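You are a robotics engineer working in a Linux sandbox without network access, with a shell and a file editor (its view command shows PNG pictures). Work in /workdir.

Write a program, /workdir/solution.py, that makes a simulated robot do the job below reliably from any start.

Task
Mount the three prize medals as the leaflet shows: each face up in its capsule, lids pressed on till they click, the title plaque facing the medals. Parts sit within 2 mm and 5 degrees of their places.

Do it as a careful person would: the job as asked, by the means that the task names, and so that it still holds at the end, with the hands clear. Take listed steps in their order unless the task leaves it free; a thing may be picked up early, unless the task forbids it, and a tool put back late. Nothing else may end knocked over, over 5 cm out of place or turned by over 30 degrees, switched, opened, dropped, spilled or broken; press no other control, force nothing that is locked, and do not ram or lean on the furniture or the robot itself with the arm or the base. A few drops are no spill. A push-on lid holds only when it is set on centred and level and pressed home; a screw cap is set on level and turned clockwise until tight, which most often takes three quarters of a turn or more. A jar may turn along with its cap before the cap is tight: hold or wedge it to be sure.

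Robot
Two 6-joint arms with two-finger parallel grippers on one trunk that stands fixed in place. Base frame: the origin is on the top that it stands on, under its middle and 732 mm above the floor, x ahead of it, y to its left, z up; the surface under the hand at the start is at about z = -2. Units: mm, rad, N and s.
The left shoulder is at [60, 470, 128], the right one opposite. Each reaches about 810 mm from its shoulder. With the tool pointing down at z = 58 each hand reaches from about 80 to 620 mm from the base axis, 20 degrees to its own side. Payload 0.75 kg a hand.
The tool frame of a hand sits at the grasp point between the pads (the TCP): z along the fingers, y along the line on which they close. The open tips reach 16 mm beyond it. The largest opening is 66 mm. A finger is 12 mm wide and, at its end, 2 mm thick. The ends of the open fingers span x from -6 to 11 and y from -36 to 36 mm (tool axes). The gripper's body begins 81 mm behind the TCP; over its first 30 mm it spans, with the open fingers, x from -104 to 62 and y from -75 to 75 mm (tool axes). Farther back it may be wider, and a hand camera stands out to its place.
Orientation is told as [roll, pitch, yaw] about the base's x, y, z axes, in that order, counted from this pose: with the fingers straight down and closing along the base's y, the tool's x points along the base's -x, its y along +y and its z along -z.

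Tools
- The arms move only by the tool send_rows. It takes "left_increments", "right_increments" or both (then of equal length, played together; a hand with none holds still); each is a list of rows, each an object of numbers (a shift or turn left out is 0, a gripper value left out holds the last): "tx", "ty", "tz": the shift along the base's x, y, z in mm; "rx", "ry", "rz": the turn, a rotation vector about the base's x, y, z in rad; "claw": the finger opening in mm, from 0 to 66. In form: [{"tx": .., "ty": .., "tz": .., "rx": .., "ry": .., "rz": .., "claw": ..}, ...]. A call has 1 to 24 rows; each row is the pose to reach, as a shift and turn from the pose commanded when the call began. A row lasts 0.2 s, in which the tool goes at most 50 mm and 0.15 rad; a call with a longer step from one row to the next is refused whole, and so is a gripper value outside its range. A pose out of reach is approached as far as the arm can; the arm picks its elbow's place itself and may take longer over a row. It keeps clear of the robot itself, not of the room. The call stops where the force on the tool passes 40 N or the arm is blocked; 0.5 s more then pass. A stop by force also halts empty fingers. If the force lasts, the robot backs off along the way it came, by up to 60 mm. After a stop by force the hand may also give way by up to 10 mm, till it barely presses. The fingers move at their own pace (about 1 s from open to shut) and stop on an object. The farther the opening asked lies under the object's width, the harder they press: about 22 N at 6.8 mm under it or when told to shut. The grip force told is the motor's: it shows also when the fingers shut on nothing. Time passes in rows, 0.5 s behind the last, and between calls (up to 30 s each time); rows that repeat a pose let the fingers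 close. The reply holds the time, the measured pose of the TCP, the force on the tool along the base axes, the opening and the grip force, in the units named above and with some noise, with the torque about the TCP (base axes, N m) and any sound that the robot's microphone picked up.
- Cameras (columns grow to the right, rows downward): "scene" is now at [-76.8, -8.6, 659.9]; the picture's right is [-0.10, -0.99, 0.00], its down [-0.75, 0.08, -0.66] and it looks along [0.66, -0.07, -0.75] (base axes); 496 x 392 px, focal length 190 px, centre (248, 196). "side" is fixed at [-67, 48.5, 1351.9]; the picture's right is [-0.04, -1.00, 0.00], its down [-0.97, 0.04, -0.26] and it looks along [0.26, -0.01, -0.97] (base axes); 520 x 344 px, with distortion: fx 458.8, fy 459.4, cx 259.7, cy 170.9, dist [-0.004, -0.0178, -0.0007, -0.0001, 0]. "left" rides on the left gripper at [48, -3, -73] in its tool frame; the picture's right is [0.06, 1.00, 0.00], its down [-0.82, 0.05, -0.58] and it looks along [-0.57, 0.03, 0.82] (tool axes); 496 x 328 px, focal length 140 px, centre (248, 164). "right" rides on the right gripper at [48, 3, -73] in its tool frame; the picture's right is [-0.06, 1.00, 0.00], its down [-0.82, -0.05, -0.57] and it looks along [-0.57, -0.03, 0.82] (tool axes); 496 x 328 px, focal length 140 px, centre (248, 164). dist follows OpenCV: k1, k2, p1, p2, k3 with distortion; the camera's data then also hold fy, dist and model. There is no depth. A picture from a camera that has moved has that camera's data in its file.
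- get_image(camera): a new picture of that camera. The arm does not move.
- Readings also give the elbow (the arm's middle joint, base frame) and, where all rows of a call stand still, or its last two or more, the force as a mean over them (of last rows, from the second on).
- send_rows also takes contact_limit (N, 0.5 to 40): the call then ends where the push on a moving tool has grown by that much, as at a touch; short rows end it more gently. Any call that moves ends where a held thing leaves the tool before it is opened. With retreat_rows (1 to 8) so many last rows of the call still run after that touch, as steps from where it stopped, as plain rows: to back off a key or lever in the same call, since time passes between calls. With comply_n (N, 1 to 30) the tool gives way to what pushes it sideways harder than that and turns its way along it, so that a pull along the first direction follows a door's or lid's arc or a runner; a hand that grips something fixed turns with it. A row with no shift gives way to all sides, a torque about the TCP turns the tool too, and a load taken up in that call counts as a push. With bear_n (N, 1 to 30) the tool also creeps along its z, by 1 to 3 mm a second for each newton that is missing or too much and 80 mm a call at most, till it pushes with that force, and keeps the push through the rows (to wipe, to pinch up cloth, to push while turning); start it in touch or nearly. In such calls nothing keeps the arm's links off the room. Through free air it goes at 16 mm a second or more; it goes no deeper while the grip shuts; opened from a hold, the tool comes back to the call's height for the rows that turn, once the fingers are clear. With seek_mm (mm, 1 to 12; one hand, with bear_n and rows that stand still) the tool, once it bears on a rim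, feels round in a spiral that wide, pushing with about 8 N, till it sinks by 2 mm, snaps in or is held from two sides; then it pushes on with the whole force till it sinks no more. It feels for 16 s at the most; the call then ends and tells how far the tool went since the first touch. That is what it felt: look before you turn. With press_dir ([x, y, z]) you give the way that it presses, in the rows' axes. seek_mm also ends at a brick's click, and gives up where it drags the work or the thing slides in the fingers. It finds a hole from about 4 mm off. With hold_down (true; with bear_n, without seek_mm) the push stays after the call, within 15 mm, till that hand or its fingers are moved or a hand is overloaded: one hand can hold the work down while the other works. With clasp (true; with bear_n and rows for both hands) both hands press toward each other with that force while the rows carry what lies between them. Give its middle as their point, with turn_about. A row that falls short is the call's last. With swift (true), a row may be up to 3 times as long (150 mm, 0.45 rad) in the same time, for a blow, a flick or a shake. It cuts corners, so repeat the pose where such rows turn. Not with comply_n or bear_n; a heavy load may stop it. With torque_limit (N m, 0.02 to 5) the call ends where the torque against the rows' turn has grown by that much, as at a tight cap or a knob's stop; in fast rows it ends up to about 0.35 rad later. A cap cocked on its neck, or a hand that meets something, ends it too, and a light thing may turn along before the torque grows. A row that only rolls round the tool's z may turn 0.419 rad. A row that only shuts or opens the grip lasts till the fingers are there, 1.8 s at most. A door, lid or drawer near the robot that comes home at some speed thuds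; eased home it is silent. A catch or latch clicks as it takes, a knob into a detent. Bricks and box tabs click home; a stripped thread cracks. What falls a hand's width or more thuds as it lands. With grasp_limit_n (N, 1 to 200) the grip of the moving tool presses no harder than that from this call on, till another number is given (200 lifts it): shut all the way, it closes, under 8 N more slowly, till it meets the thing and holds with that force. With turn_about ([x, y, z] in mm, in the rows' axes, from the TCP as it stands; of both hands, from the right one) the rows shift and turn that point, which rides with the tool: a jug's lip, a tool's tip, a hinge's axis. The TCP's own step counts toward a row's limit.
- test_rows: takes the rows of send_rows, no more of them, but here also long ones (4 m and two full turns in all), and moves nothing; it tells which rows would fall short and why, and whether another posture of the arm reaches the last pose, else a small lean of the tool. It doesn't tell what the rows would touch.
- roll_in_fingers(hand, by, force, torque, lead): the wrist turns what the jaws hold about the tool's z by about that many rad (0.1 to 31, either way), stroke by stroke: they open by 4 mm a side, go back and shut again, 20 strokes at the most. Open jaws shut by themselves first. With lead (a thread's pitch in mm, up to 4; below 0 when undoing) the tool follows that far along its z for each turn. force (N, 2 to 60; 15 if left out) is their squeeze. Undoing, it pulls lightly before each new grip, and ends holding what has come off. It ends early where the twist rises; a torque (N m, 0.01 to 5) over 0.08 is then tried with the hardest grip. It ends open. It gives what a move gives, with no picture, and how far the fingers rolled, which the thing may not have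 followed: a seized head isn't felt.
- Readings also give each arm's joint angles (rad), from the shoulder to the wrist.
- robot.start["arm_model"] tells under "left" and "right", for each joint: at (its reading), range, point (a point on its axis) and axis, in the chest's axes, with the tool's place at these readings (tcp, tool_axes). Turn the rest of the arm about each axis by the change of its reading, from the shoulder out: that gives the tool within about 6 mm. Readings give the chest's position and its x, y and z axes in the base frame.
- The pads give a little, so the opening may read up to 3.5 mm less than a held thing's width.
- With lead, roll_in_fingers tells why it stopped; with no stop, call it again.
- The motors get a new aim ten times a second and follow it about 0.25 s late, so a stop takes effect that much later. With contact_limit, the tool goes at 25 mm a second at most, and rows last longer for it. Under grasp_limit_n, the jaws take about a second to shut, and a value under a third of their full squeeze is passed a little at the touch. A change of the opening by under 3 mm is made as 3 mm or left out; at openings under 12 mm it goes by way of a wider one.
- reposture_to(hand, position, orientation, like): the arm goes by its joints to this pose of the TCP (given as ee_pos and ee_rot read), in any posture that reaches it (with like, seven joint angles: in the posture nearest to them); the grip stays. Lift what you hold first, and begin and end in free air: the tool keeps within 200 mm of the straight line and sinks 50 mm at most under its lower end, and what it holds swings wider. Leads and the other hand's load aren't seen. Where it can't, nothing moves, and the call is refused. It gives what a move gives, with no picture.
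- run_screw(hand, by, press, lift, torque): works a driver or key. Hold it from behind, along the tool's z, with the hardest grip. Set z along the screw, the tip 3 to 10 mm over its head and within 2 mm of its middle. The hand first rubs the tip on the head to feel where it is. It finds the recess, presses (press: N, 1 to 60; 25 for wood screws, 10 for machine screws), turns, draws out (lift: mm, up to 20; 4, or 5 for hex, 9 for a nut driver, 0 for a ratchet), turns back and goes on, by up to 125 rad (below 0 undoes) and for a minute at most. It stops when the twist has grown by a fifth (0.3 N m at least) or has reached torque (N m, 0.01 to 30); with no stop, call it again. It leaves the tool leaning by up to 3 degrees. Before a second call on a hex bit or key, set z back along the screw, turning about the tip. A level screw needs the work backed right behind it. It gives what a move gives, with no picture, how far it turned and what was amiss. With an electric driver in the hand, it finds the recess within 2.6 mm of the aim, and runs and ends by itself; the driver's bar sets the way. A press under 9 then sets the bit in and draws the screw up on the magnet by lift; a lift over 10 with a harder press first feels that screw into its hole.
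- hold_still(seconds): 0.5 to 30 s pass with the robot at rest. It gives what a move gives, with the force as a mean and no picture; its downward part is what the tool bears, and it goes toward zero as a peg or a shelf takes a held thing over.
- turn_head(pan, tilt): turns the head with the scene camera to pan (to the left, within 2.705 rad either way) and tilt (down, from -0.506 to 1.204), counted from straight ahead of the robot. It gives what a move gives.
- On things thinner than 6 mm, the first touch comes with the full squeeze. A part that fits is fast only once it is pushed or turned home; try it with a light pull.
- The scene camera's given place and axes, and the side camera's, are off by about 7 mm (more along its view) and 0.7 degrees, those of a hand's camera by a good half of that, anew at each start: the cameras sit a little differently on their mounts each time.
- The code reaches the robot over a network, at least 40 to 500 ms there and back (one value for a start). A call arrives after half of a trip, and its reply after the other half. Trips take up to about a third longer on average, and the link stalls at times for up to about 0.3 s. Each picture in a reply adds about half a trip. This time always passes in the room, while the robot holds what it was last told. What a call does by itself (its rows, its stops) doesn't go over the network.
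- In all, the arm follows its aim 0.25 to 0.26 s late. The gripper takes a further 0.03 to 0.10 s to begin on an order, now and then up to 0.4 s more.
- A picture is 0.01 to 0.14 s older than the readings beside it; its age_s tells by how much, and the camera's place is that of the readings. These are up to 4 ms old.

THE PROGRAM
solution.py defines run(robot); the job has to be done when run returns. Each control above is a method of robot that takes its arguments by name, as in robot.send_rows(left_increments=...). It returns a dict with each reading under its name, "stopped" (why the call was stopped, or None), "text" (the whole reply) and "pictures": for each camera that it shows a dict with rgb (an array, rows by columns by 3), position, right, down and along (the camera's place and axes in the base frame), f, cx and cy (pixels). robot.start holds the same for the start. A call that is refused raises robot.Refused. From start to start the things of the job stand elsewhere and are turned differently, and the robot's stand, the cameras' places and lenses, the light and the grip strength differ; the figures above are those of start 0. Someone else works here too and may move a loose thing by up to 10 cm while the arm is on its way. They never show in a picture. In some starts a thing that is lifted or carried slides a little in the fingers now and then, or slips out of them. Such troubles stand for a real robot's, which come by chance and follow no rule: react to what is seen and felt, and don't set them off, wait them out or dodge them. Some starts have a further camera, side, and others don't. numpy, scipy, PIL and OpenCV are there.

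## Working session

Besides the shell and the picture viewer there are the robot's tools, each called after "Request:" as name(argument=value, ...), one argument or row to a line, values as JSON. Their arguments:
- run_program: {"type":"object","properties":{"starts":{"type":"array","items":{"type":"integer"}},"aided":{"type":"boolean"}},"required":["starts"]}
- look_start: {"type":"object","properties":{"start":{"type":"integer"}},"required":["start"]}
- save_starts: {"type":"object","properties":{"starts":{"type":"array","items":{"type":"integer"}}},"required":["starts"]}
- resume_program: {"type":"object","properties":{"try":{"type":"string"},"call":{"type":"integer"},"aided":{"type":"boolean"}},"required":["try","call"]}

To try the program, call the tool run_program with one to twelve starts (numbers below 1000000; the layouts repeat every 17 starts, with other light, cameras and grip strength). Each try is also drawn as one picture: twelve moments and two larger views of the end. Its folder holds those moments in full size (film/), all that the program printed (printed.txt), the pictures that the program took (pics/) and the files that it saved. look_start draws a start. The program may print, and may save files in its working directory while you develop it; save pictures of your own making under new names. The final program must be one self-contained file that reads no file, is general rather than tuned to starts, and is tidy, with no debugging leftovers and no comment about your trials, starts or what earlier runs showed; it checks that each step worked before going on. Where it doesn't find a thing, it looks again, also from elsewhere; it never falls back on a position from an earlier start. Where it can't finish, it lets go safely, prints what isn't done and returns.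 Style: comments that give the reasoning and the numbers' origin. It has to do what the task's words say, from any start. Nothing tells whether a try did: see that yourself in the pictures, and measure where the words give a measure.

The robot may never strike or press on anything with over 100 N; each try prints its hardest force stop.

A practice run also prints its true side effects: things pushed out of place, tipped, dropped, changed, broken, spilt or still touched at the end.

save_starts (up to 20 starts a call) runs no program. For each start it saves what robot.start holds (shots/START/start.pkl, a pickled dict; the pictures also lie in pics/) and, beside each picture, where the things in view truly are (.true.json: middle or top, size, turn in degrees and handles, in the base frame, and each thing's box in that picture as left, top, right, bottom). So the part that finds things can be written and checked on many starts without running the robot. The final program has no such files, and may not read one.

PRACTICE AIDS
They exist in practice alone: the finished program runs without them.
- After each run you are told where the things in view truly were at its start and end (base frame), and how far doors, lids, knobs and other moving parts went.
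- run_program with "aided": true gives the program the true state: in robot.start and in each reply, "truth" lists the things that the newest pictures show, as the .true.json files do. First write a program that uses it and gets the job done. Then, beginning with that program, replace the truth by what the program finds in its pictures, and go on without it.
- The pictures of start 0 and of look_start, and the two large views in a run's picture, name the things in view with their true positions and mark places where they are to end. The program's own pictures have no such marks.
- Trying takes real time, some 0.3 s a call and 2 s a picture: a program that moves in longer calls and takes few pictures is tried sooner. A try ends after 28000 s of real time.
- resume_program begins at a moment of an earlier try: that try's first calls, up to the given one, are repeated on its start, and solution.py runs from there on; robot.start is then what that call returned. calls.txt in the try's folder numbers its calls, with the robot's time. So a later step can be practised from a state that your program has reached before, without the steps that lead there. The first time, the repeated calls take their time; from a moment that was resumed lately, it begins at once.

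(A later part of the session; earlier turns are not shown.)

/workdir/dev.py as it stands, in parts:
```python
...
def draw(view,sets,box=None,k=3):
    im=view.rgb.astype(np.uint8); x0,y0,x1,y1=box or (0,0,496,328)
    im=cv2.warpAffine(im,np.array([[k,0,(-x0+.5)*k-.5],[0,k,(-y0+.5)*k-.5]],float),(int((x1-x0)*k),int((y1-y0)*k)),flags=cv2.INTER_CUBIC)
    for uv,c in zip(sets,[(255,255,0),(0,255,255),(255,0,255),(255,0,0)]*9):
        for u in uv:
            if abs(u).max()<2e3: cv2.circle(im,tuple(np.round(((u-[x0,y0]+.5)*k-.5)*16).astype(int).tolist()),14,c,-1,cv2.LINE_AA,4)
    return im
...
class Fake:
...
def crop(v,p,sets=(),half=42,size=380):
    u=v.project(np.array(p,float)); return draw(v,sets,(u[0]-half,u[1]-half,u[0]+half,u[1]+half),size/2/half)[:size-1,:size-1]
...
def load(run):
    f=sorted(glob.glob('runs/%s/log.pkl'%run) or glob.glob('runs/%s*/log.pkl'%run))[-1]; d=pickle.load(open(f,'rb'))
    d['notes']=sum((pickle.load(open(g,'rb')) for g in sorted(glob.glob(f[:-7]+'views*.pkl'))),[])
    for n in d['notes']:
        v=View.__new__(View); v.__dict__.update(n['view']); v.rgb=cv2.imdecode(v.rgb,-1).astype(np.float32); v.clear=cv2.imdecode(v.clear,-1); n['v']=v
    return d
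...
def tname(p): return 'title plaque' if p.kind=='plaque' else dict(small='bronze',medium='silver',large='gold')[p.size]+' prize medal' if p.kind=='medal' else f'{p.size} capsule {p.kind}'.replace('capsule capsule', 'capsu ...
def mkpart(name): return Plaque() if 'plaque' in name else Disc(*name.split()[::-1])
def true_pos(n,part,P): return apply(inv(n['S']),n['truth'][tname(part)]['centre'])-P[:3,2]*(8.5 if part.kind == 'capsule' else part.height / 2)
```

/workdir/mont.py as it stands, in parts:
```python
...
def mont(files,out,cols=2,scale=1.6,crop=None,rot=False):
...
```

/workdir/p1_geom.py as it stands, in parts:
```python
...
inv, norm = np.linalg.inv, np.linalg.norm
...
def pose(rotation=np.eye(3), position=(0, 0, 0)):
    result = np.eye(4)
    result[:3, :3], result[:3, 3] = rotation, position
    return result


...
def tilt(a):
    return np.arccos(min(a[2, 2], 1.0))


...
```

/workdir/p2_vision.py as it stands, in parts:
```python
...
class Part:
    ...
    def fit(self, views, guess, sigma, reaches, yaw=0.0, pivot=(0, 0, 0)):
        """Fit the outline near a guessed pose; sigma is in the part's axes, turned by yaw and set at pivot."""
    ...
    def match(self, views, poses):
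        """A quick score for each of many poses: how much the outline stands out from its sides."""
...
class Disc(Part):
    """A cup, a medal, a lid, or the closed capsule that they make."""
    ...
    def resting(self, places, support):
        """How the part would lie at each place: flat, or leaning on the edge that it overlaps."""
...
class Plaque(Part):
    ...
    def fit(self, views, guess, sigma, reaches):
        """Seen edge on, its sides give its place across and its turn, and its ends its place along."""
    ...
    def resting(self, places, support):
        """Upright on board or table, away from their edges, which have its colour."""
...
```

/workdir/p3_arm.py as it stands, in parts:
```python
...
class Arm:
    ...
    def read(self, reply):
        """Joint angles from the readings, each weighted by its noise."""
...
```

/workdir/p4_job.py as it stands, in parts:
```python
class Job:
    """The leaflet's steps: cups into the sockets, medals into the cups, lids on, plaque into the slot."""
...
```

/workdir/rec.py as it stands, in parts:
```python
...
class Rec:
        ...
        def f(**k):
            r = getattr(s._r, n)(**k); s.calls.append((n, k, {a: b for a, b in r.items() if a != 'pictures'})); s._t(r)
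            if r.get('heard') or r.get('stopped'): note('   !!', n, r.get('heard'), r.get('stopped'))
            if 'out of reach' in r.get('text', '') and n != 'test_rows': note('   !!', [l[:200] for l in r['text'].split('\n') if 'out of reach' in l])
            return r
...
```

```bash
cd /workdir && mkdir -p old/v4 && cp p*.py old/v4/; python3 res.py 020 | uniq -f1 | cut -c1-110; for s in 1 3 4 5 15 16; do echo "== $s"; grep -E " face | turn |verify" runs/020_start$s/notes.txt | awk '$1>300' | awk '$2=="face"{printf "%s(%s/%s)%s ",$3,$4,$5,$NF; next} {print}' | sed -E 's/\[\(.*//; s/ +/ /g; s/\[ /[/g' | cut -c1-230 | head -9; done
```

```text
start1 490c l z16/28/27 t0/0/0 y+2 | s z16/28/27 t0/0/0 y+0 | m z16/28/27 t0/0/0 y+1 | P z16 t0 y+0
       30 TROUBLE large cup it is not where it was')
       250 TROUBLE large lid the arm stopped: out of reach')
start3 516c l z16/28/27 t0/0/0 y+1 | s z16/28/27 t0/0/0 y+1 | m z16/28/27 t0/0/0 y+0 | P z16 t0 y+0
       76 TROUBLE small cup it is not where it was')
       233 TROUBLE medium medal row 3 (left hand): the held thing left the tool; the commanded pose is now 
       340 TROUBLE medium lid it is not in the fingers')
start4 481c l z16/27/26 t0/0/0 y-1 | s z16/27/26 t0/0/0 y+1 | m z16/27/26 t0/0/0 y+2 | P z15 t0 y+0
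       298 TROUBLE medium lid it is not where it was')
start5 662c l z16/27/26 t0/0/0 y+0 | s z16/27/26 t0/0/0 y+2 | m z16/27/26 t0/0/0 y+0 | P z15 t0 y+1
       450 TROUBLE medium capsule it has left its socket')
       463 TROUBLE medium capsule it is not in the fingers')
       521 TROUBLE medium capsule it is not where it was')
       541 TROUBLE medium capsule out of reach')
       547 TROUBLE medium capsule it is not where it was')
       567 TROUBLE medium capsule out of reach')
       583 TROUBLE medium capsule it is not in the fingers')
       597 HOPELESS medium capsule Hopeless('every try has failed')
start15 499c l z16/28/27 t0/0/0 y+1 | s z16/28/27 t0/0/0 y+0 | m z16/28/27 t0/0/0 y+0 | P z16 t0 y+0
start16 582c l z16/28/27 t0/0/0 y+0 | s z16/28/27 t0/0/0 y+0 | m z16/28/27 t0/0/0 y-1 | P z16 t0 y+0
       135 TROUBLE large medal row 5 (right hand): the held thing left the tool; the commanded pose is now 
       189 TROUBLE small medal row 5 (left hand): the held thing left the tool; the commanded pose is now t
       257 TROUBLE medium medal row 5 (left hand): the held thing left the tool; the commanded pose is now 
       406 TROUBLE medium lid it is not where it was')
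== 1
378 verify 0.86 [-0.4 -0.3 -0.3] at [-10.8 -0.3 15.7] t1.1 TRUE [-11. -0.2 15.9] t0 
2(0.7190965/0.48146972)y2 1(0.5614138/0.39977822)y2 2(0.5743119/0.44546562)y2 2(0.8083977/0.5533594)y2 2(0.5085983/0.3513605)y2 2(0.46557587/0.359007)y2 393 verify 0.91 [-0.1 -0.7 -0.1] at [-10.5 75.3 15.9] t1.8 TRUE [-10.5 74.7 1
-1(0.5748469/0.46974993)y0 -1(0.6598376/0.49852332)y0 24(0.47364113/0.45355567)y0 -1(0.6541349/0.5129396)y0 114(0.224016/0.22169621)y0 -176(0.16199987/0.15178399)y0 408 verify 0.96 [0.3 -1. -0.1] at [-10.1 -79. 15.9] t1.6 TRUE [-1
4(0.64472085/0.49865004)y4 4(0.56583834/0.43281177)y4 4(0.7252759/0.5228365)y4 4(0.84786415/0.63300365)y4 112(0.28878275/0.2792991)y4 4(0.4033232/0.31608972)y4 427 turn 4.00 49.90 -0.44 at [-10.4 -79.1 16. ] t0.0 TRUE [-10.4 -78.1
433 verify 0.99 [-0.3 -0.2 0.3] at [-10.7 -78.2 16.3] t1.7 TRUE [-10.2 -78.2 15.9] t0 
0(0.6369852/0.51593035)y1 0(0.5503258/0.4401626)y1 0(0.6725814/0.4982607)y1 0(0.787451/0.5741081)y1 120(0.3217869/0.2971535)y1 0(0.42992297/0.35114032)y1 
== 3
391 verify 0.94 [-0.3 0. -1.1] at [-10.7 0. 14.9] t0.7 TRUE [-11.2 0.2 15.9] t0 
1(0.70365626/0.5423867)y1 1(0.73698735/0.56919366)y1 2(0.7681012/0.57381535)y1 2(0.7956419/0.5587426)y1 -20(0.19684643/0.1846131)y1 86(0.23625483/0.23472266)y1 407 verify 1.00 [0.3 0.7 -0.1] at [-10.1 76.7 15.9] t0.5 TRUE [-9.7 77
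99(0.1608855/0.15217024)y1 25(0.28360212/0.2756876)y1 1(0.47627154/0.47333255)y1 1(0.5958384/0.4643691)y1 -49(0.14903963/0.14679275)y1 1(0.15395358/0.14110482)y1 422 verify 0.85 [-0.2 -0.5 -0.1] at [-10.6 -78.5 15.9] t1.5 TRUE [-1
7(0.8004872/0.6332359)y6 7(0.80763996/0.5790142)y6 7(0.7755982/0.58247685)y6 7(0.85860664/0.6582856)y6 7(0.42728776/0.35002553)y6 6(0.24778835/0.20640332)y6 448 turn 7.00 50.20 -1.28 at [-10.8 -78.3 16.1] t0.0 TRUE [-10.8 -78.1 15
454 verify 0.96 [0.3 0.4 -0.2] at [-10.1 -77.6 15.8] t1.9 TRUE [-10.5 -77. 15.9] t0 
0(0.81602776/0.60740405)y0 0(0.7742113/0.6023484)y0 0(0.8145257/0.6475228)y0 0(0.82219434/0.6091209)y0 0(0.3300345/0.32402298)y0 0(0.37527573/0.2809557)y0 
== 4
361 verify 0.90 [-0.1 0.5 0.3] at [-10.5 0.5 16.3] t0.7 TRUE [-10.3 0.3 15.9] t0 
-1(0.72673714/0.53130347)y-1 -1(0.7684249/0.53516024)y-1 -1(0.6842189/0.5320756)y-1 -1(0.75748247/0.48481756)y-1 102(0.14697914/0.14614896)y-1 12(0.17009398/0.16121703)y-1 377 verify 0.96 [-0.4 2. -0.5] at [-10.8 78. 15.5] t2.5 TR
25(0.3255258/0.31750587)y1 2(0.478906/0.39226717)y1 1(0.68121153/0.54302144)y1 2(0.74822515/0.512955)y1 -47(0.14569415/0.14413022)y1 1(0.34844795/0.27391213)y1 393 verify 0.84 [-1. -0.5 0.6] at [-11.4 -78.5 16.6] t1.3 TRUE [-11.6 
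2(0.68690044/0.50045145)y2 2(0.7218036/0.52904475)y2 2(0.7682586/0.53584623)y2 2(0.7435521/0.5225843)y2 109(0.22418824/0.1983027)y2 2(0.29359987/0.22945166)y2 
== 5
395 verify 0.92 [-0.7 -0.5 -0.4] at [-11.1 -0.5 15.6] t1.7 TRUE [-11.6 -1.4 15.9] t0 
0(0.7766743/0.55891603)y0 -1(0.73874193/0.56129)y0 0(0.82585645/0.57353914)y0 0(0.7684725/0.51847994)y0 11(0.13934222/0.13860075)y0 72(0.2479355/0.22441933)y0 410 verify 0.90 [-0.5 -0.2 -0.5] at [-10.9 75.8 15.5] t1.7 TRUE [-11.3 
1(0.73619765/0.56222886)y2 1(0.6244354/0.4822975)y2 1(0.8003154/0.6566164)y2 1(0.8032838/0.56945264)y2 115(0.22899775/0.22725575)y2 -18(0.11862681/0.11066649)y2 425 verify 0.71 [-0.5 -0.2 -0.3] at [-10.9 -78.2 15.7] t2.9 TRUE [-10
-3(0.7730192/0.57287186)y-2 -3(0.744629/0.5492114)y-2 -3(0.8508748/0.6190748)y-2 -3(0.84866816/0.6023315)y-2 106(0.19260494/0.17909196)y-2 80(0.25059325/0.23964317)y-2 444 turn -3.00 49.70 -2.14 at [-11.2 -78.7 16. ] t0.0 TRUE [-1
450 verify 0.94 [-0.3 -0.4 -0.1] at [-10.7 -78.4 15.9] t4.2 TRUE [-10.4 -79. 15.9] t0 
== 15
386 verify 0.78 [0.1 -0.2 -0.1] at [-10.3 -0.2 15.9] t0.4 TRUE [-10.6 1.5 15.9] t0 
1(0.7546829/0.530684)y1 1(0.76702774/0.5460755)y1 1(0.83982444/0.5846356)y1 1(0.8733364/0.5687853)y1 73(0.22198072/0.21668777)y1 72(0.28386554/0.2681102)y1 401 verify 0.96 [-0.4 -0. 0.1] at [-10.8 76. 16.1] t0.9 TRUE [-10.6 76.8 1
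0(0.7309695/0.6080814)y0 0(0.64956903/0.508747)y0 0(0.7838614/0.60946083)y0 0(0.82986856/0.6103552)y0 103(0.19306946/0.19288756)y0 -179(0.14434326/0.12765534)y0 416 verify 0.83 [0.3 -0.5 -0.3] at [-10.1 -78.5 15.7] t2.6 TRUE [-10.
4(0.8005072/0.60848063)y4 4(0.7870649/0.58850724)y4 4(0.80371773/0.607792)y4 4(0.81105447/0.5712289)y4 112(0.31839237/0.30676273)y4 4(0.35209113/0.3430751)y4 437 turn 4.00 50.30 -1.46 at [-10.6 -78.8 16.1] t0.0 TRUE [-11.2 -78. 15
443 verify 0.98 [-0.6 -1. -0. ] at [-11. -79. 16.] t2.4 TRUE [-10.9 -78.1 15.9] t0 
0(0.78898007/0.6076389)y0 0(0.6956612/0.5296703)y0 1(0.7225891/0.56239784)y0 1(0.8154121/0.5758725)y0 109(0.37162203/0.36951682)y0 1(0.20633593/0.19280972)y0 
== 16
448 verify 0.92 [0.2 0.1 -0.2] at [-10.2 0.1 15.8] t1.4 TRUE [-9.8 0.5 15.9] t0 
1(0.7436229/0.5174897)y0 1(0.77951854/0.5537095)y0 73(0.2665041/0.26302534)y0 72(0.20760843/0.2068391)y0 460 verify 0.98 [-0. 0.9 -0.7] at [-10.4 76.9 15.3] t0.7 TRUE [-9.8 76.9 15.9] t0 
-6(0.47875157/0.42499802)y-6 -6(0.7330039/0.5748427)y-6 -6(0.74060774/0.5655561)y-6 -6(0.75727046/0.59788316)y-6 -126(0.32972038/0.3199513)y-6 -5(0.29364333/0.23200117)y-6 479 turn -6.00 42.60 0.40 at [-10.6 77.2 15.8] t0.0 TRUE [
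485 verify 1.00 [0.2 1.5 -0.2] at [-10.2 77.5 15.8] t2.3 TRUE [-9.6 77.3 15.9] t0 
0(0.3844979/0.38198614)y0 0(0.5811664/0.4553859)y0 0(0.6794091/0.53802425)y0 0(0.7324593/0.5942114)y0 -108(0.21386349/0.21035908)y0 0(0.2500594/0.22547962)y0 500 verify 0.78 [0.3 -0.5 -0.2] at [-10.1 -78.5 15.8] t1.7 TRUE [-10.2 -
-5(0.8222345/0.6121457)y-5 -5(0.7559177/0.5637212)y-5 -5(0.79935163/0.62942034)y-5 -5(0.92970914/0.6838996)y-5 -5(0.6014198/0.45952156)y-5 -5(0.53187263/0.3879205)y-5 527 turn -5.00 50.00 -4.51 at [-10.5 -78.4 16. ] t0.0 TRUE [-10
533 verify 0.90 [0.7 0.4 -0.3] at [-9.7 -77.6 15.7] t2.1 TRUE [-10.1 -77.1 15.9] t0 
-1(0.8101735/0.6185848)y-1 -1(0.7600114/0.55855626)y-1 -1(0.77093416/0.598019)y-1 -1(0.9550866/0.71601886)y-1 -1(0.720583/0.5510748)y-1 -1(0.5449764/0.39624056)y-1 
```

```bash
cd /workdir && cat > f.sh <<'E'
# ./f.sh 020_start5 from to [exclude]
awk -v a=$2 -v b=$3 '$1>=a && $1<=b' runs/$1/notes.txt | grep -vE "free fit|hover|face|!! send|${4:-zzz}" | sed -E "s/\[\(.*//; s/ +/ /g; s/\[ /[/g; s/miss.*//; s/Trouble\('//; s/the arm stopped: stopped in//" | cut -c1-135 | uniq; echo
E
chmod +x f.sh; ./f.sh 020_start5 450 600 "pre |verify" | head -50; ./f.sh 020_start16 130 150 "pre "; ./f.sh 020_start16 186 200 "pre |meas"; ./f.sh 020_start16 254 268 "pre |meas"
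```

```text
450 TROUBLE medium capsule it has left its socket')
452 found medium capsule 0.30 0.67 at [-17.3 -11.7 36.5] t4.4 TRUE [-11.1 -79.3 15.9] t0
452 PLAN medium capsule 0.05 right yaw 59.60 lean 0.00 direct True
454 measure 0.92 88 at [-15.1 -5.9 32.8] t2.0 TRUE [-11.2 -78.7 15.9] t0 
457 measure 0.86 83 at [-14.6 -6. 30.3] t2.0 TRUE [-11.2 -78.7 15.9] t0 
463 grip 0.00 jump [0.4 -0.4 -0.1]
463 TROUBLE medium capsule it is not in the fingers')
468 found medium capsule 0.33 0.92 at [-14.4 -6.2 34.1] t2.2 TRUE [-11.2 -78.8 15.9] t0
468 PLAN medium capsule 0.08 right yaw 88.32 lean 0.00 direct True
470 measure 0.88 84 at [-11.6 -6.5 32. ] t4.1 TRUE [-11.1 -78.1 15.9] t0 
473 measure 0.58 112 at [-11.1 -8.1 30.2] t1.5 TRUE [-10.8 -78.9 15.9] t0 
481 grip 0.00 jump [0.3 0. -0.2]
481 TROUBLE medium capsule it is not in the fingers')
486 found medium capsule 0.24 0.84 at [-11.9 -6.8 33.9] t3.6 TRUE [-10.9 -78.1 15.9] t0
486 PLAN medium capsule 0.08 right yaw 30.78 lean 0.00 direct True
488 measure 0.92 88 at [-16.7 -4.9 32.5] t2.9 TRUE [-11.3 -78.7 15.9] t0 
491 measure 0.84 161 at [-16.7 -4.6 31.9] t2.8 TRUE [-11.3 -78.6 15.9] t0 
495 grip 0.00 jump [0.8 0.6 -0.6]
495 TROUBLE medium capsule it is not in the fingers')
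500 found medium capsule 0.37 0.95 at [-16.7 -4.2 34.2] t2.6 TRUE [-11.3 -78.7 15.9] t0
500 PLAN medium capsule 0.20 right yaw 2.85 lean 0.00 direct True
502 measure 0.95 91 at [-17.1 -1.1 32.9] t1.5 TRUE [-11.1 -78.7 15.9] t0 
505 measure 0.95 91 at [-17.4 -0.7 30.8] t1.7 TRUE [-11.1 -78.8 15.9] t0 
513 grip 0.00 jump [-0.1 -0.8 -0.1]
513 TROUBLE medium capsule it is not in the fingers')
518 found medium capsule 0.38 0.96 at [-17.3 -0.9 34. ] t1.2 TRUE [-11. -78.8 15.9] t0
518 PLAN medium capsule 0.19 right yaw 117.72 lean 0.00 direct True
521 measure 0.29 28 at [-17.4 -1.9 34.2] t6.5 TRUE [-11.6 -78.1 16. ] t0 
521 TROUBLE medium capsule it is not where it was')
541 TROUBLE medium capsule out of reach')
543 found medium capsule 0.33 0.93 at [-12.5 8.1 38.6] t5.3 TRUE [-11. -79.4 15.9] t0
543 PLAN medium capsule 0.39 right yaw 146.42 lean 0.00 direct True
547 measure 0.31 30 at [-8.4 4.2 37. ] t15.8 TRUE [-9.4 -80.4 16.2] t0 
547 TROUBLE medium capsule it is not where it was')
567 TROUBLE medium capsule out of reach')
569 found medium capsule 0.33 0.91 at [-12.6 8.4 39.1] t5.4 TRUE [-10.7 -79.5 15.9] t0
569 PLAN medium capsule 0.45 right yaw -25.46 lean 0.00 direct True
572 measure 0.56 54 at [-17.5 8.5 39. ] t10.2 TRUE [-11.2 -77.2 16. ] t0 
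575 measure 0.51 98 at [-17. 5.8 34. ] t5.2 TRUE [-11.3 -78. 15.9] t0 
583 grip 0.00 jump [-0.2 -1.8 -0.3]
583 TROUBLE medium capsule it is not in the fingers')
588 found medium capsule 0.37 0.93 at [-16.8 1.3 34.4] t1.9 TRUE [-11.2 -78.7 15.9] t0
588 PLAN medium capsule 0.56 right yaw 74.81 lean -0.25 direct True
590 measure 0.93 89 at [-12.6 -3. 33.5] t2.0 TRUE [-11.2 -78.6 15.9] t0 
593 measure 0.90 86 at [-11.9 -4.3 31.8] t1.0 TRUE [-11. -78.7 15.9] t0 
597 grip 0.00 jump [0.8 -0.4 -0.4]
597 TROUBLE medium capsule it is not in the fingers')
597 HOPELESS medium capsule Hopeless('every try has failed')
600 PLAN title plaque 2.19 left yaw -90.02 lean 0.25 direct True

134 grip 44.50 jump [-0.5 -0.4 -0.2]
135 TROUBLE large medal  row 5 (right hand): the held thing left the tool; the commanded pose is now the measured one')
144 found large medal 0.39 1.00 at [109.8 -93.5 8.3] t2.0 TRUE [109.7 -91.6 8.9] t0 y2
144 PLAN large medal 0.48 right yaw 33.49 lean 0.12 direct True
146 measure 1.00 48 at [110. -93.2 9.1] t0.0 TRUE [109.7 -91.6 8.9] t0 y2 
149 measure 1.00 48 at [110.2 -93.5 9.2] t0.0 TRUE [109.7 -91.6 8.9] t0 y2 

188 grip 30.40 jump [-0. 0.7 -0. ]
197 found small medal 0.39 1.00 at [111. 2.8 8.4] t1.3 TRUE [111.1 2.9 8.9] t0 y-2
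197 PLAN small medal 0.15 left yaw -87.60 lean 0.00 direct True

254 grip 37.40 jump [-0.8 0.7 0.1]
256 held [1.2 -0.1 16.8] d [0.6 -0. 0.1] True at [110.1 95.4 29.3] t0.4 TRUE [110.2 94.7 30.9] t0 y0 
264 found medium medal 0.38 1.00 at [101.9 93.3 7.5] t4.0 TRUE [103. 92.7 8.9] t0 y-3
264 PLAN medium medal 0.08 left yaw -67.68 lean 0.00 direct True
```

```bash
cd /workdir && ./f.sh 020_start3 52 82 "pre "; ./f.sh 020_start3 226 245 "pre "; ./f.sh 020_start3 330 348 ; ./f.sh 020_start1 24 36 "found.*(lid|medal|plaque)"; ./f.sh 020_start1 245 256 "pre "; ./f.sh 020_start4 294 304 "pre "; ./f.sh 020_start16 400 412 "pre "
```

```text
52 verify 1.00 [-0.2 0.8 -0.4] at [-10.6 0.8 15.6] t0.5 TRUE [-10.2 1. 15.9] t0 
52 PLAN small cup 3.87 left yaw -19.80 lean 1.15 direct False
54 measure 0.91 87 at [175.2 241.9 -3.9] t33.9 TRUE [177.9 240.8 -4.7] t32 
57 measure 0.74 142 at [175. 241.9 -3.5] t34.0 TRUE [177.9 240.8 -4.7] t32 
63 grip 37.10 jump [-0.4 -0.3 0.3]
65 held [20.2 0. 10.7] d [4.8 -8.2 -4.1] True at [167.8 247.3 25.2] t29.8 TRUE [178.6 242.6 20. ] t30 
68 held [20.8 0.1 9.6] d [0.6 -1. -0. ] True at [-127.9 19.4 10.2] t36.0 TRUE [-128.6 8. 1.5] t37 
70 held [21. 0.1 8.1] d [0.3 -1.5 -0.2] True at [-127.8 17.9 6. ] t35.1 TRUE [-127.7 5.8 -3.6] t38 
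76 measure 0.28 27 at [-127.1 18.1 -14. ] t0.0 TRUE [-128.2 5. -14.1] t0 
76 TROUBLE small cup it is not where it was')
78 found small cup 0.38 0.99 at [-128.8 5.2 -13.3] t0.5 TRUE [-128.2 5.1 -14.1] t0
78 PLAN small cup 0.05 left yaw -87.43 lean 0.00 direct True
80 measure 1.00 96 at [-128.9 4.8 -13.9] t0.0 TRUE [-128.2 5. -14.1] t0 

233 TROUBLE medium medal  row 3 (left hand): the held thing left the tool; the commanded pose is now the measured one')

333 measure 0.94 90 at [31.1 -315.1 -3.3] t24.2 TRUE [28.2 -316.4 -2.7] t26 
336 measure 0.79 152 at [31.2 -314.9 -2.2] t28.2 TRUE [28.5 -316.2 -2.6] t26 
338 pre [-0.3 -0.1 -0.1] 0.66 err [-0.4 0.1 0.7] 
340 grip 12.10 jump [0.7 -1.9 0.9]
340 TROUBLE medium lid it is not in the fingers')
345 found medium lid 0.38 0.99 at [43.1 -301.9 0.1] t4.4 TRUE [40.8 -303.1 -0.1] t0
345 PLAN medium lid 0.04 right yaw 32.68 lean 0.00 direct True
347 measure 0.84 81 at [40.3 -302.6 0. ] t0.0 TRUE [40.5 -303.2 -0.1] t0 

24 right mount 0.75 [-0.4 2.7 9. ]
24 right [-0.4 -0.2 0.2 4.9 0.3 -1.3] [-1.5 -0.6 0. ] [
24 found large cup 0.38 0.98 at [60.3 256. 3.1] t2.1 TRUE [61.1 257.3 -0.1] t0
24 found medium cup 0.26 0.87 at [-17.8 314.8 -1.8] t30.0 TRUE [-18.9 315.6 -3. ] t29
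24 PLAN large cup 0.33 left yaw -45.32 lean 0.12 direct True
27 measure 0.96 92 at [61.9 257. -0.3] t0.0 TRUE [61.4 257.5 -0.1] t0 
30 measure 0.22 21 at [61.4 254.8 -0.7] t5.8 TRUE [-9.9 208.2 -0.1] t0 
30 TROUBLE large cup it is not where it was')
33 found large cup 0.38 0.98 at [-9.2 208.5 0.5] t0.4 TRUE [-10.1 209.1 -0.1] t0
33 PLAN large cup 0.34 left yaw -72.18 lean 0.12 direct True
35 measure 0.98 94 at [-9. 209.4 -0. ] t0.0 TRUE [-10.1 209.1 -0.1] t0 

246 measure 0.92 88 at [-46.1 -318.2 -3.1] t20.6 TRUE [-46.2 -318.9 -2.8] t22 
249 measure 0.76 146 at [-45.6 -319.2 -4.1] t20.4 TRUE [-46.2 -318.9 -2.8] t22 
250 !! ["right hand out of reach, approached as far as the arm can: row 8 (row 8: the arm would meet the robot's body; short by 3.0 mm 
250 TROUBLE large lid the arm stopped: out of reach')

295 found medium lid 0.24 1.00 at [170.9 276. -2.7] t37.5 TRUE [-100.1 -177.6 -5.2] t20
295 PLAN medium lid 1.70 left yaw 2.84 lean 0.60 direct False
298 measure 0.30 29 at [171. 275.1 -3.9] t49.3 TRUE [-100.8 -177.4 -4.5] t20 
298 TROUBLE medium lid it is not where it was')

403 measure 0.80 77 at [22.8 -183.4 0.2] t0.0 TRUE [23.1 -182.9 -0.1] t0 
406 measure 0.26 25 at [21.9 -182.8 -0.1] t0.0 TRUE [45.1 -242. -0.1] t0 
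406 TROUBLE medium lid it is not where it was')
409 found medium lid 0.37 0.95 at [45.3 -242.6 0.1] t3.7 TRUE [45.4 -242. -0.1] t0
409 PLAN medium lid 0.05 right yaw 25.65 lean 0.00 direct True
411 measure 0.81 78 at [44.7 -242.4 0.2] t0.0 TRUE [45.1 -242. -0.1] t0 
```

```bash
cd /workdir && cat > t2.py <<'E'
exec(open('dev.py').read())
ims=[]
d=load('020_start3')
for n in d['notes']:
    if n['n'] in(61,65,333,336,338): ims.append(draw(n['v'],n['sets'],(168,70,328,220),2.4))
d=load('020_start4'); V=[n['v'] for n in d['notes'] if n['tag']=='survey']
ims.append(crop(V[5],(-100,-177,0),half=40,size=360))
J=Job(Fake(d['start'])); P=Disc('lid','medium')
poses=P.resting(J.PLACES,J.support); sc=P.match(V,poses); k=norm(poses[:,:2,3]-(-100,-177),axis=1)<8; print(sc.max(),poses[sc.argmax()][:3,3],sc[k].max(),poses[k][sc[k].argmax()][:3,3],tilt(poses[k][sc[k].argmax()])*57.3)
f=P.fit([V[5]],poses[k][sc[k].argmax()],(4,4,*P.LOOSE),(3,2,2)); print(f.strength,f.share)
for n in d['notes']:
    if n['n'] in(298,): ims.append(draw(n['v'],n['sets'],(168,70,328,220),2.4))
mont(ims,'v/a.png',4,1)
E
python3 t2.py; grep found runs/020_start4/notes.txt | cut -c1-100
```

```text
0.0659359986680439 [   0.   -315.     -2.51] 0.056519111645734164 [-100.   -180.     -6.51] 17.076219645681064
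0.15047229580840696 0.8854166666666666
24 found large cup 0.39 1.00 at [ 21.6 189.9   1. ] t1.1 TRUE [ 22.3 190.1  -0.1] t0
24 found small lid 0.37 0.97 at [ 134.  -191.4    2.2] t0.8 TRUE [ 136.  -193.5   -0.1] t0
24 found medium cup 0.36 0.88 at [ 46.9 268.3   1.4] t2.3 TRUE [ 48.5 269.4  -0.1] t0
24 found large lid 0.35 0.97 at [  -0.2 -305.    -0.2] t1.5 TRUE [  -1.5 -306.7   -0.1] t0
24 found small medal 0.35 0.94 at [110.1  -0.3   7.8] t1.4 TRUE [109.8  -0.    8.9] t0 y0
24 found small cup 0.35 0.89 at [164.8 220.7   1.6] t2.5 TRUE [168.4 221.3  -0.1] t0
24 found large medal 0.34 0.96 at [109.7 -90.5   8.3] t1.4 TRUE [109.8 -90.    8.9] t0 y0
24 found medium medal 0.33 0.96 at [110.2  94.9   7.7] t1.9 TRUE [110.7  95.    8.9] t0 y0
24 found title plaque 0.26 0.64 at [132.3 214.6  -0.4] t0.3 TRUE [134.  214.6  -0.6] t0 y0
295 found medium lid 0.24 1.00 at [170.9 276.   -2.7] t37.5 TRUE [-100.1 -177.6   -5.2] t20
313 found medium lid 0.33 0.98 at [ -94.  -177.3   -6. ] t21.9 TRUE [ -95.7 -177.6   -5.8] t20
```

View /workdir/v/a.png

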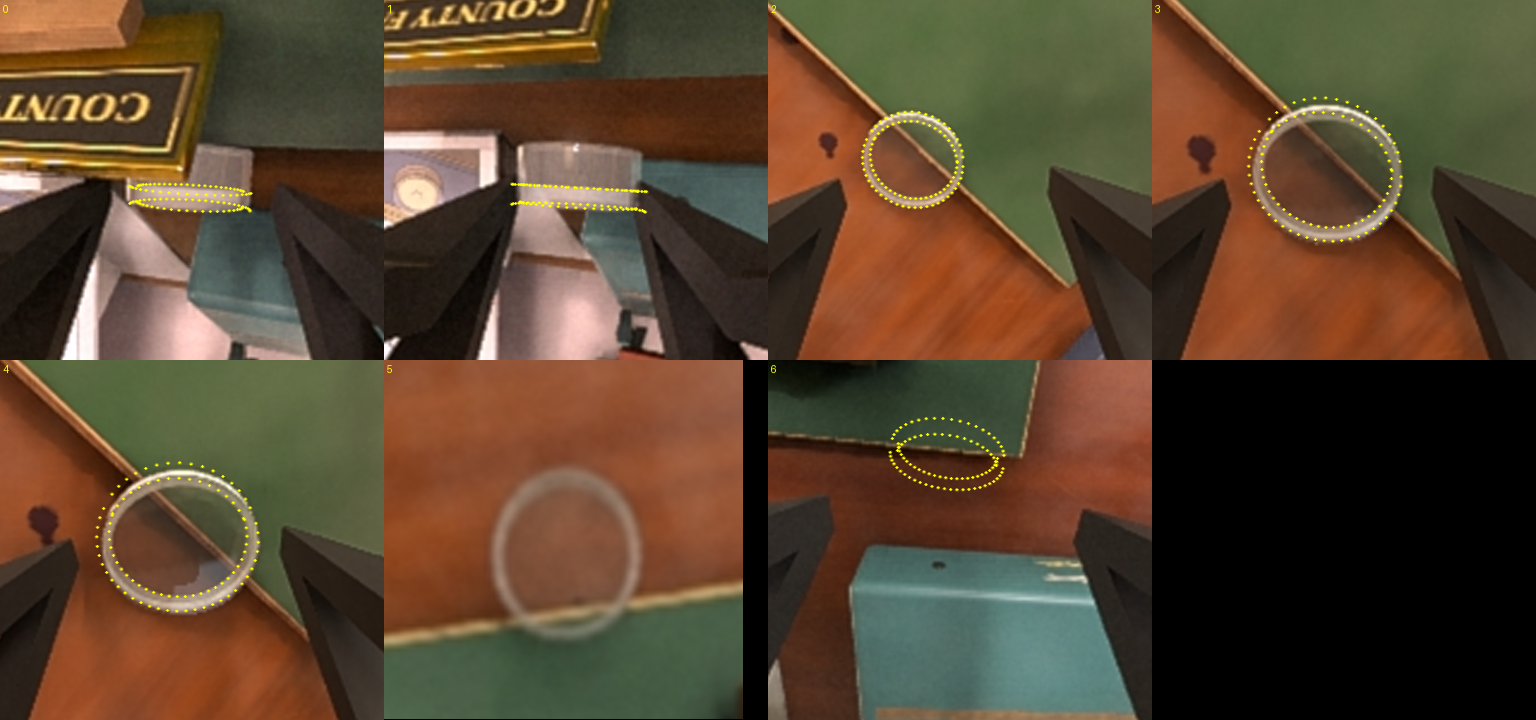

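```bash
cd /workdir && cat > t2.py <<'E'
exec(open('dev.py').read())
np.set_printoptions(precision=1)
for run in sorted(glob.glob('runs/0*')):
    d=load(run[5:]); last=None
    for n in d['notes']:
        if n['tag']=='measure' and 'plaque' not in n['name'] and 'capsule' not in n['name']:
            P=mkpart(n['name']); t=n['truth'][tname(P)]
            if t['tilt']>5 and last is not None and last['name']==n['name'] and n['n']-last['n']==3:
                o=[]
                for m in (last,n):
                    f=P.fit([m['v']],last['fit'],(4,4,*P.LOOSE),(8,4,2,2)); o+=[f.pose[:3,3]-true_pos(n,P,f.pose),'%+.0f %.2f'%(tilt(f.pose)*57.3-t['tilt'],f.share)]
                print(run[5:],n['n'],*o,'| both',n['fit'][:3,3]-true_pos(n,P,n['fit']),'%+.0f'%(tilt(n['fit'])*57.3-t['tilt']),n['v'].info)
            last=n
E
python3 t2.py | awk '!($1=="019_start3" && $2>60 && $2<200)'
```

```text
019_start0 233 [-1.1 -0.7  0.1] -0 0.98 [-2.1 -0.3  0.2] -1 0.94 | both [-1.6 -0.4  0.2] -1 [(7, 10), (12, 27)]
019_start0 256 [-1.  -0.6  0.1] -1 0.98 [-1.9 -0.5  0.1] -0 0.96 | both [-1.5 -0.4 -0.1] -0 [(7, 10), (13, 26)]
019_start0 279 [-1.2 -0.5  0.3] -1 0.98 [-2.3 -0.2  0. ] -1 0.94 | both [-1.6 -0.2 -0.2] -1 [(8, 10), (14, 27)]
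019_start0 389 [-1.2  0.9  0.1] -1 0.84 [-0.9  0.5  0.3] +0 0.90 | both [-1.1  0.8 -0. ] -1 [(7, 7), (21, 21)]
019_start1 68 [-0.3  0.7 -0.4] +0 0.92 [-0.2  0.8 -0.5] -0 0.95 | both [-0.2  0.7 -0.4] -0 [(104, 117), (18, 19)]
019_start1 95 [ 3.3 -0.1 -1.2] +0 0.95 [ 3.9  2.3 -1.1] +0 0.90 | both [ 4.1  1.6 -2. ] -1 [(0, 0), (24, 28)]
019_start1 120 [ 2.  -0.3 -1.4] -2 1.00 [ 1.2  0.2 -1.1] -1 1.00 | both [ 1.4 -0.1 -1.4] -2 [(60, 86), (32, 32)]
019_start1 266 [ 1.  -1.3 -1.1] -2 0.98 [ 0.9 -1.5 -1.6] -1 0.99 | both [ 1.  -1.4 -1.6] -1 [(0, 0), (18, 34)]
019_start1 286 [ 0.4 -0.1 -1.4] -4 0.96 [ 0.9 -0.7 -1.7] -1 0.99 | both [ 0.8 -0.5 -1.6] -2 [(1, 1), (17, 32)]
019_start1 363 [-0.2  0.1 -0.6] -0 0.97 [-1.1  1.2 -1. ] -0 0.93 | both [-1.1  1.1 -0.9] +0 [(6, 6), (14, 22)]
019_start2 86 [-1.4 -1.  -1. ] +1 0.96 [-0.3 -0.6 -0.6] +1 0.96 | both [-1.9  0.3  1. ] +1 [(0, 0), (9, 9)]
019_start2 247 [-0.4 -0.2 -0.7] -1 0.99 [-0.7 -0.6 -0.2] -1 0.99 | both [-0.6 -0.4 -0.4] -1 [(29, 34), (25, 28)]
019_start2 265 [-0.5 -0.5 -0.1] -1 0.95 [-0.8 -0.3  0.2] -1 0.99 | both [-0.7 -0.5  0.2] -0 [(34, 35), (49, 58)]
019_start2 343 [-1.  -0.4  1.4] -0 0.99 [-2.3  0.7  0.7] -1 0.94 | both [-2.2  0.7  0.7] -0 [(16, 16), (6, 6)]
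019_start3 57 [-2.5  1.1 -0.9] +1 0.91 [-2.4  1.7 -0.5] +1 0.89 | both [-2.7  1.6 -0.2] +1 [(15, 38), (10, 11)]
019_start3 282 [ 0.8  0.1 -1.1] -0 0.94 [ 1.5  0.3 -1.1] +0 0.96 | both [ 1.3  0.2 -0.9] -0 [(8, 8), (20, 23)]
019_start3 308 [-1.3  0.6 -1. ] -6 1.00 [-0.5  1.5 -1. ] -4 0.94 | both [-1.1  0.8 -0.9] -3 [(39, 44), (10, 17)]
019_start3 325 [0.4 1.1 0. ] -1 0.92 [ 0.1  1.5 -1. ] -0 0.92 | both [ 0.8  1.3 -1.5] -1 [(0, 0), (2, 2)]
019_start3 381 [ 1.   1.3 -1.6] -2 0.94 [ 1.3  0.8 -1.1] +1 0.99 | both [ 1.2  0.8 -1.1] +1 [(0, 0), (11, 11)]
020_start1 76 [ 2.6  0.6 -1. ] +0 0.95 [ 2.4  3.5 -1.1] -0 0.88 | both [ 2.9  1.1 -4.4] -3 [(0, 0), (8, 12)]
020_start1 101 [ 0.8  1.1 -1.2] -1 1.00 [ 0.6  1.3 -1.1] -1 1.00 | both [ 0.6  1.2 -1.2] -1 [(56, 87), (28, 30)]
020_start1 249 [ 0.2  0.7 -0.5] -2 0.92 [ 0.5 -0.6 -1.1] -1 0.99 | both [ 0.5 -0.3 -1.3] -2 [(0, 0), (30, 35)]
020_start1 271 [-0.1  0.3 -1.1] -3 0.95 [-0.1 -0.  -1. ] -0 0.97 | both [ 0.1 -0.1 -1. ] -0 [(2, 2), (22, 33)]
020_start1 346 [-0.6 -0.5 -0.2] -0 0.99 [-1.   0.5 -0.3] -0 0.95 | both [-1.1  0.3 -0.1] +0 [(7, 7), (13, 22)]
020_start15 65 [-3.2 -1.4  0.5] +1 0.97 [-1.4 -0.8  0.3] +1 0.94 | both [-2.5 -0.7  2.4] +1 [(0, 0), (17, 17)]
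020_start15 278 [ 3.2 -1.4 -0.5] -1 1.00 [ 2.2 -1.8 -0.1] -1 0.99 | both [ 2.5 -1.7  0.1] -1 [(14, 14), (14, 24)]
020_start16 75 [ 0.1  1.  -0.7] -4 1.00 [ 0.9  1.3 -0.3] +0 1.00 | both [-0.2  1.5  0.3] -1 [(0, 0), (7, 11)]
020_start3 57 [-2.6  1.   0.7] +2 0.91 [-11.9   4.4   6.6] +1 0.74 | both [-3.   1.2  1.1] +2 [(0, 0), (19, 19)]
020_start3 255 [ 1.7 -0.  -1.5] +2 1.00 [ 2.1  0.2 -2. ] -0 0.96 | both [ 1.9  0.  -1.7] -1 [(8, 9), (12, 25)]
020_start3 336 [ 2.9  1.3 -0.7] -2 0.93 [ 5.   1.1 -1.4] +1 0.99 | both [2.6 1.3 0.4] +2 [(0, 0), (19, 19)]
020_start4 319 [ 2.  -1.8 -2. ] +1 0.96 [ 1.7 -2.1 -2. ] -0 0.93 | both [ 1.9 -1.9 -2.3] +0 [(8, 13), (5, 5)]
```

```bash
cd /workdir && wc -l p1_geom.py p2_vision.py p3_arm.py p4_job.py rec.py && cat mk.sh ed.py && cat p1_geom.py
```

```text
  112 p1_geom.py
  413 p2_vision.py
  276 p3_arm.py
  655 p4_job.py
   48 rec.py
 1504 total
cat p1_geom.py p2_vision.py p3_arm.py p4_job.py "$@" rec.py > solution.py
def sub(f,a,b,n=1):
    s=open(f).read(); assert s.count(a)==n,(f,a,s.count(a)); open(f,'w').write(s.replace(a,b))
def between(f,a,b,new):
    s=open(f).read(); i=s.index(a); j=s.index(b,i); open(f,'w').write(s[:i]+new+s[j:])
P1,P2,P3,P4='p1_geom.py','p2_vision.py','p3_arm.py','p4_job.py'
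import itertools

import cv2
import numpy as np
from scipy.ndimage import gaussian_filter1d
from scipy.spatial.transform import Rotation

UP = np.array([0.0, 0.0, 1.0])
DOWN = np.diag([-1.0, 1.0, -1.0])  # the tool's axes at roll = pitch = yaw = 0
inv, norm = np.linalg.inv, np.linalg.norm


def turn(vector):
    return cv2.Rodrigues(np.asarray(vector, float))[0]


def turn_vector(matrix):
    return Rotation.from_matrix(matrix).as_rotvec()


def pose(rotation=np.eye(3), position=(0, 0, 0)):
    result = np.eye(4)
    result[:3, :3], result[:3, 3] = rotation, position
    return result


def nudge(x):
    """A small motion from three shifts and a rotation vector."""
    return pose(turn(x[3:6]), x[:3])


def gap(a, b):
    """Shift and rotation vector from pose a to pose b, in their common frame."""
    return np.r_[b[:3, 3] - a[:3, 3], turn_vector(b[:3, :3] @ a[:3, :3].T)]


def shifted(a, shift):
    return pose(a[:3, :3], a[:3, 3] + shift)


def apply(a, points):
    return np.asarray(points, float) @ a[:3, :3].T + a[:3, 3]


def unit(vector):
    return vector / (norm(vector, axis=-1, keepdims=True) + 1e-12)


def wrap(angle):
    return (angle + np.pi) % (2 * np.pi) - np.pi


def tilt(a):
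    return np.arccos(min(a[2, 2], 1.0))


def heading(a):
    return np.arctan2(a[1, 0] - a[0, 1], a[0, 0] + a[1, 1])


def level(position, yaw=0.0):
    return pose(turn(yaw * UP), position)


class Kinematics:
    """The arm's joint model as robot.start gives it (its third joint is a dummy)."""

    JOINTS = [0, 1, 3, 4, 5, 6]

    def __init__(self, start, side):
        model, chest = start["arm_model"][side], np.array(start["chest position"])
        self.zero = np.array(model["at"])[self.JOINTS]
        self.limits = np.array(model["range"])[self.JOINTS]
        self.points = np.array(model["point"])[self.JOINTS] + chest
        self.axes = unit(np.array(model["axis"])[self.JOINTS])
        self.tool = pose(turn(turn_vector(np.array(model["tool_axes"]).T)), model["tcp"] + chest)

    def chain(self, q):
        """The tool's pose, and a point on each joint's axis and its direction."""
        link, points, axes = np.eye(4), [], []
        for point, axis, angle in zip(self.points, self.axes, q - self.zero):
            points.append(apply(link, point))
            axes.append(link[:3, :3] @ axis)
            rotation = turn(axis * angle)
            link = link @ pose(rotation, point - rotation @ point)
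        return link @ self.tool, np.array(points), np.array(axes)

    def forward(self, q):
        return self.chain(q)[0]

    def jacobian(self, q):
        tool, points, axes = self.chain(q)
        return tool, np.vstack([np.cross(axes, tool[:3, 3] - points).T, axes.T])

    def posture(self, target):
        """Rough joint angles for a pose with the tool about down: elbow up, wrist unflipped."""
        way = target[:3, 3] - self.points[0]
        swing = np.arctan2(way[1], way[0])
        twist = wrap(heading(target @ pose(DOWN)) - swing)
        return np.array([swing * np.sign(self.axes[0, 2]), 0.3, 1.8, 0, 1.0, twist * np.sign(self.axes[5, 2])])

    def inverse(self, target, q):
        """Joint angles near q for a pose, or None where there are none."""
        for _ in range(40):
            tool, jacobian = self.jacobian(q)
            step = np.linalg.lstsq(jacobian, gap(tool, target), rcond=None)[0]
            q = q + step * min(1.0, 0.3 / (abs(step).max() + 1e-12))
            if abs(step).max() < 1e-6:
                return q
        return None
```

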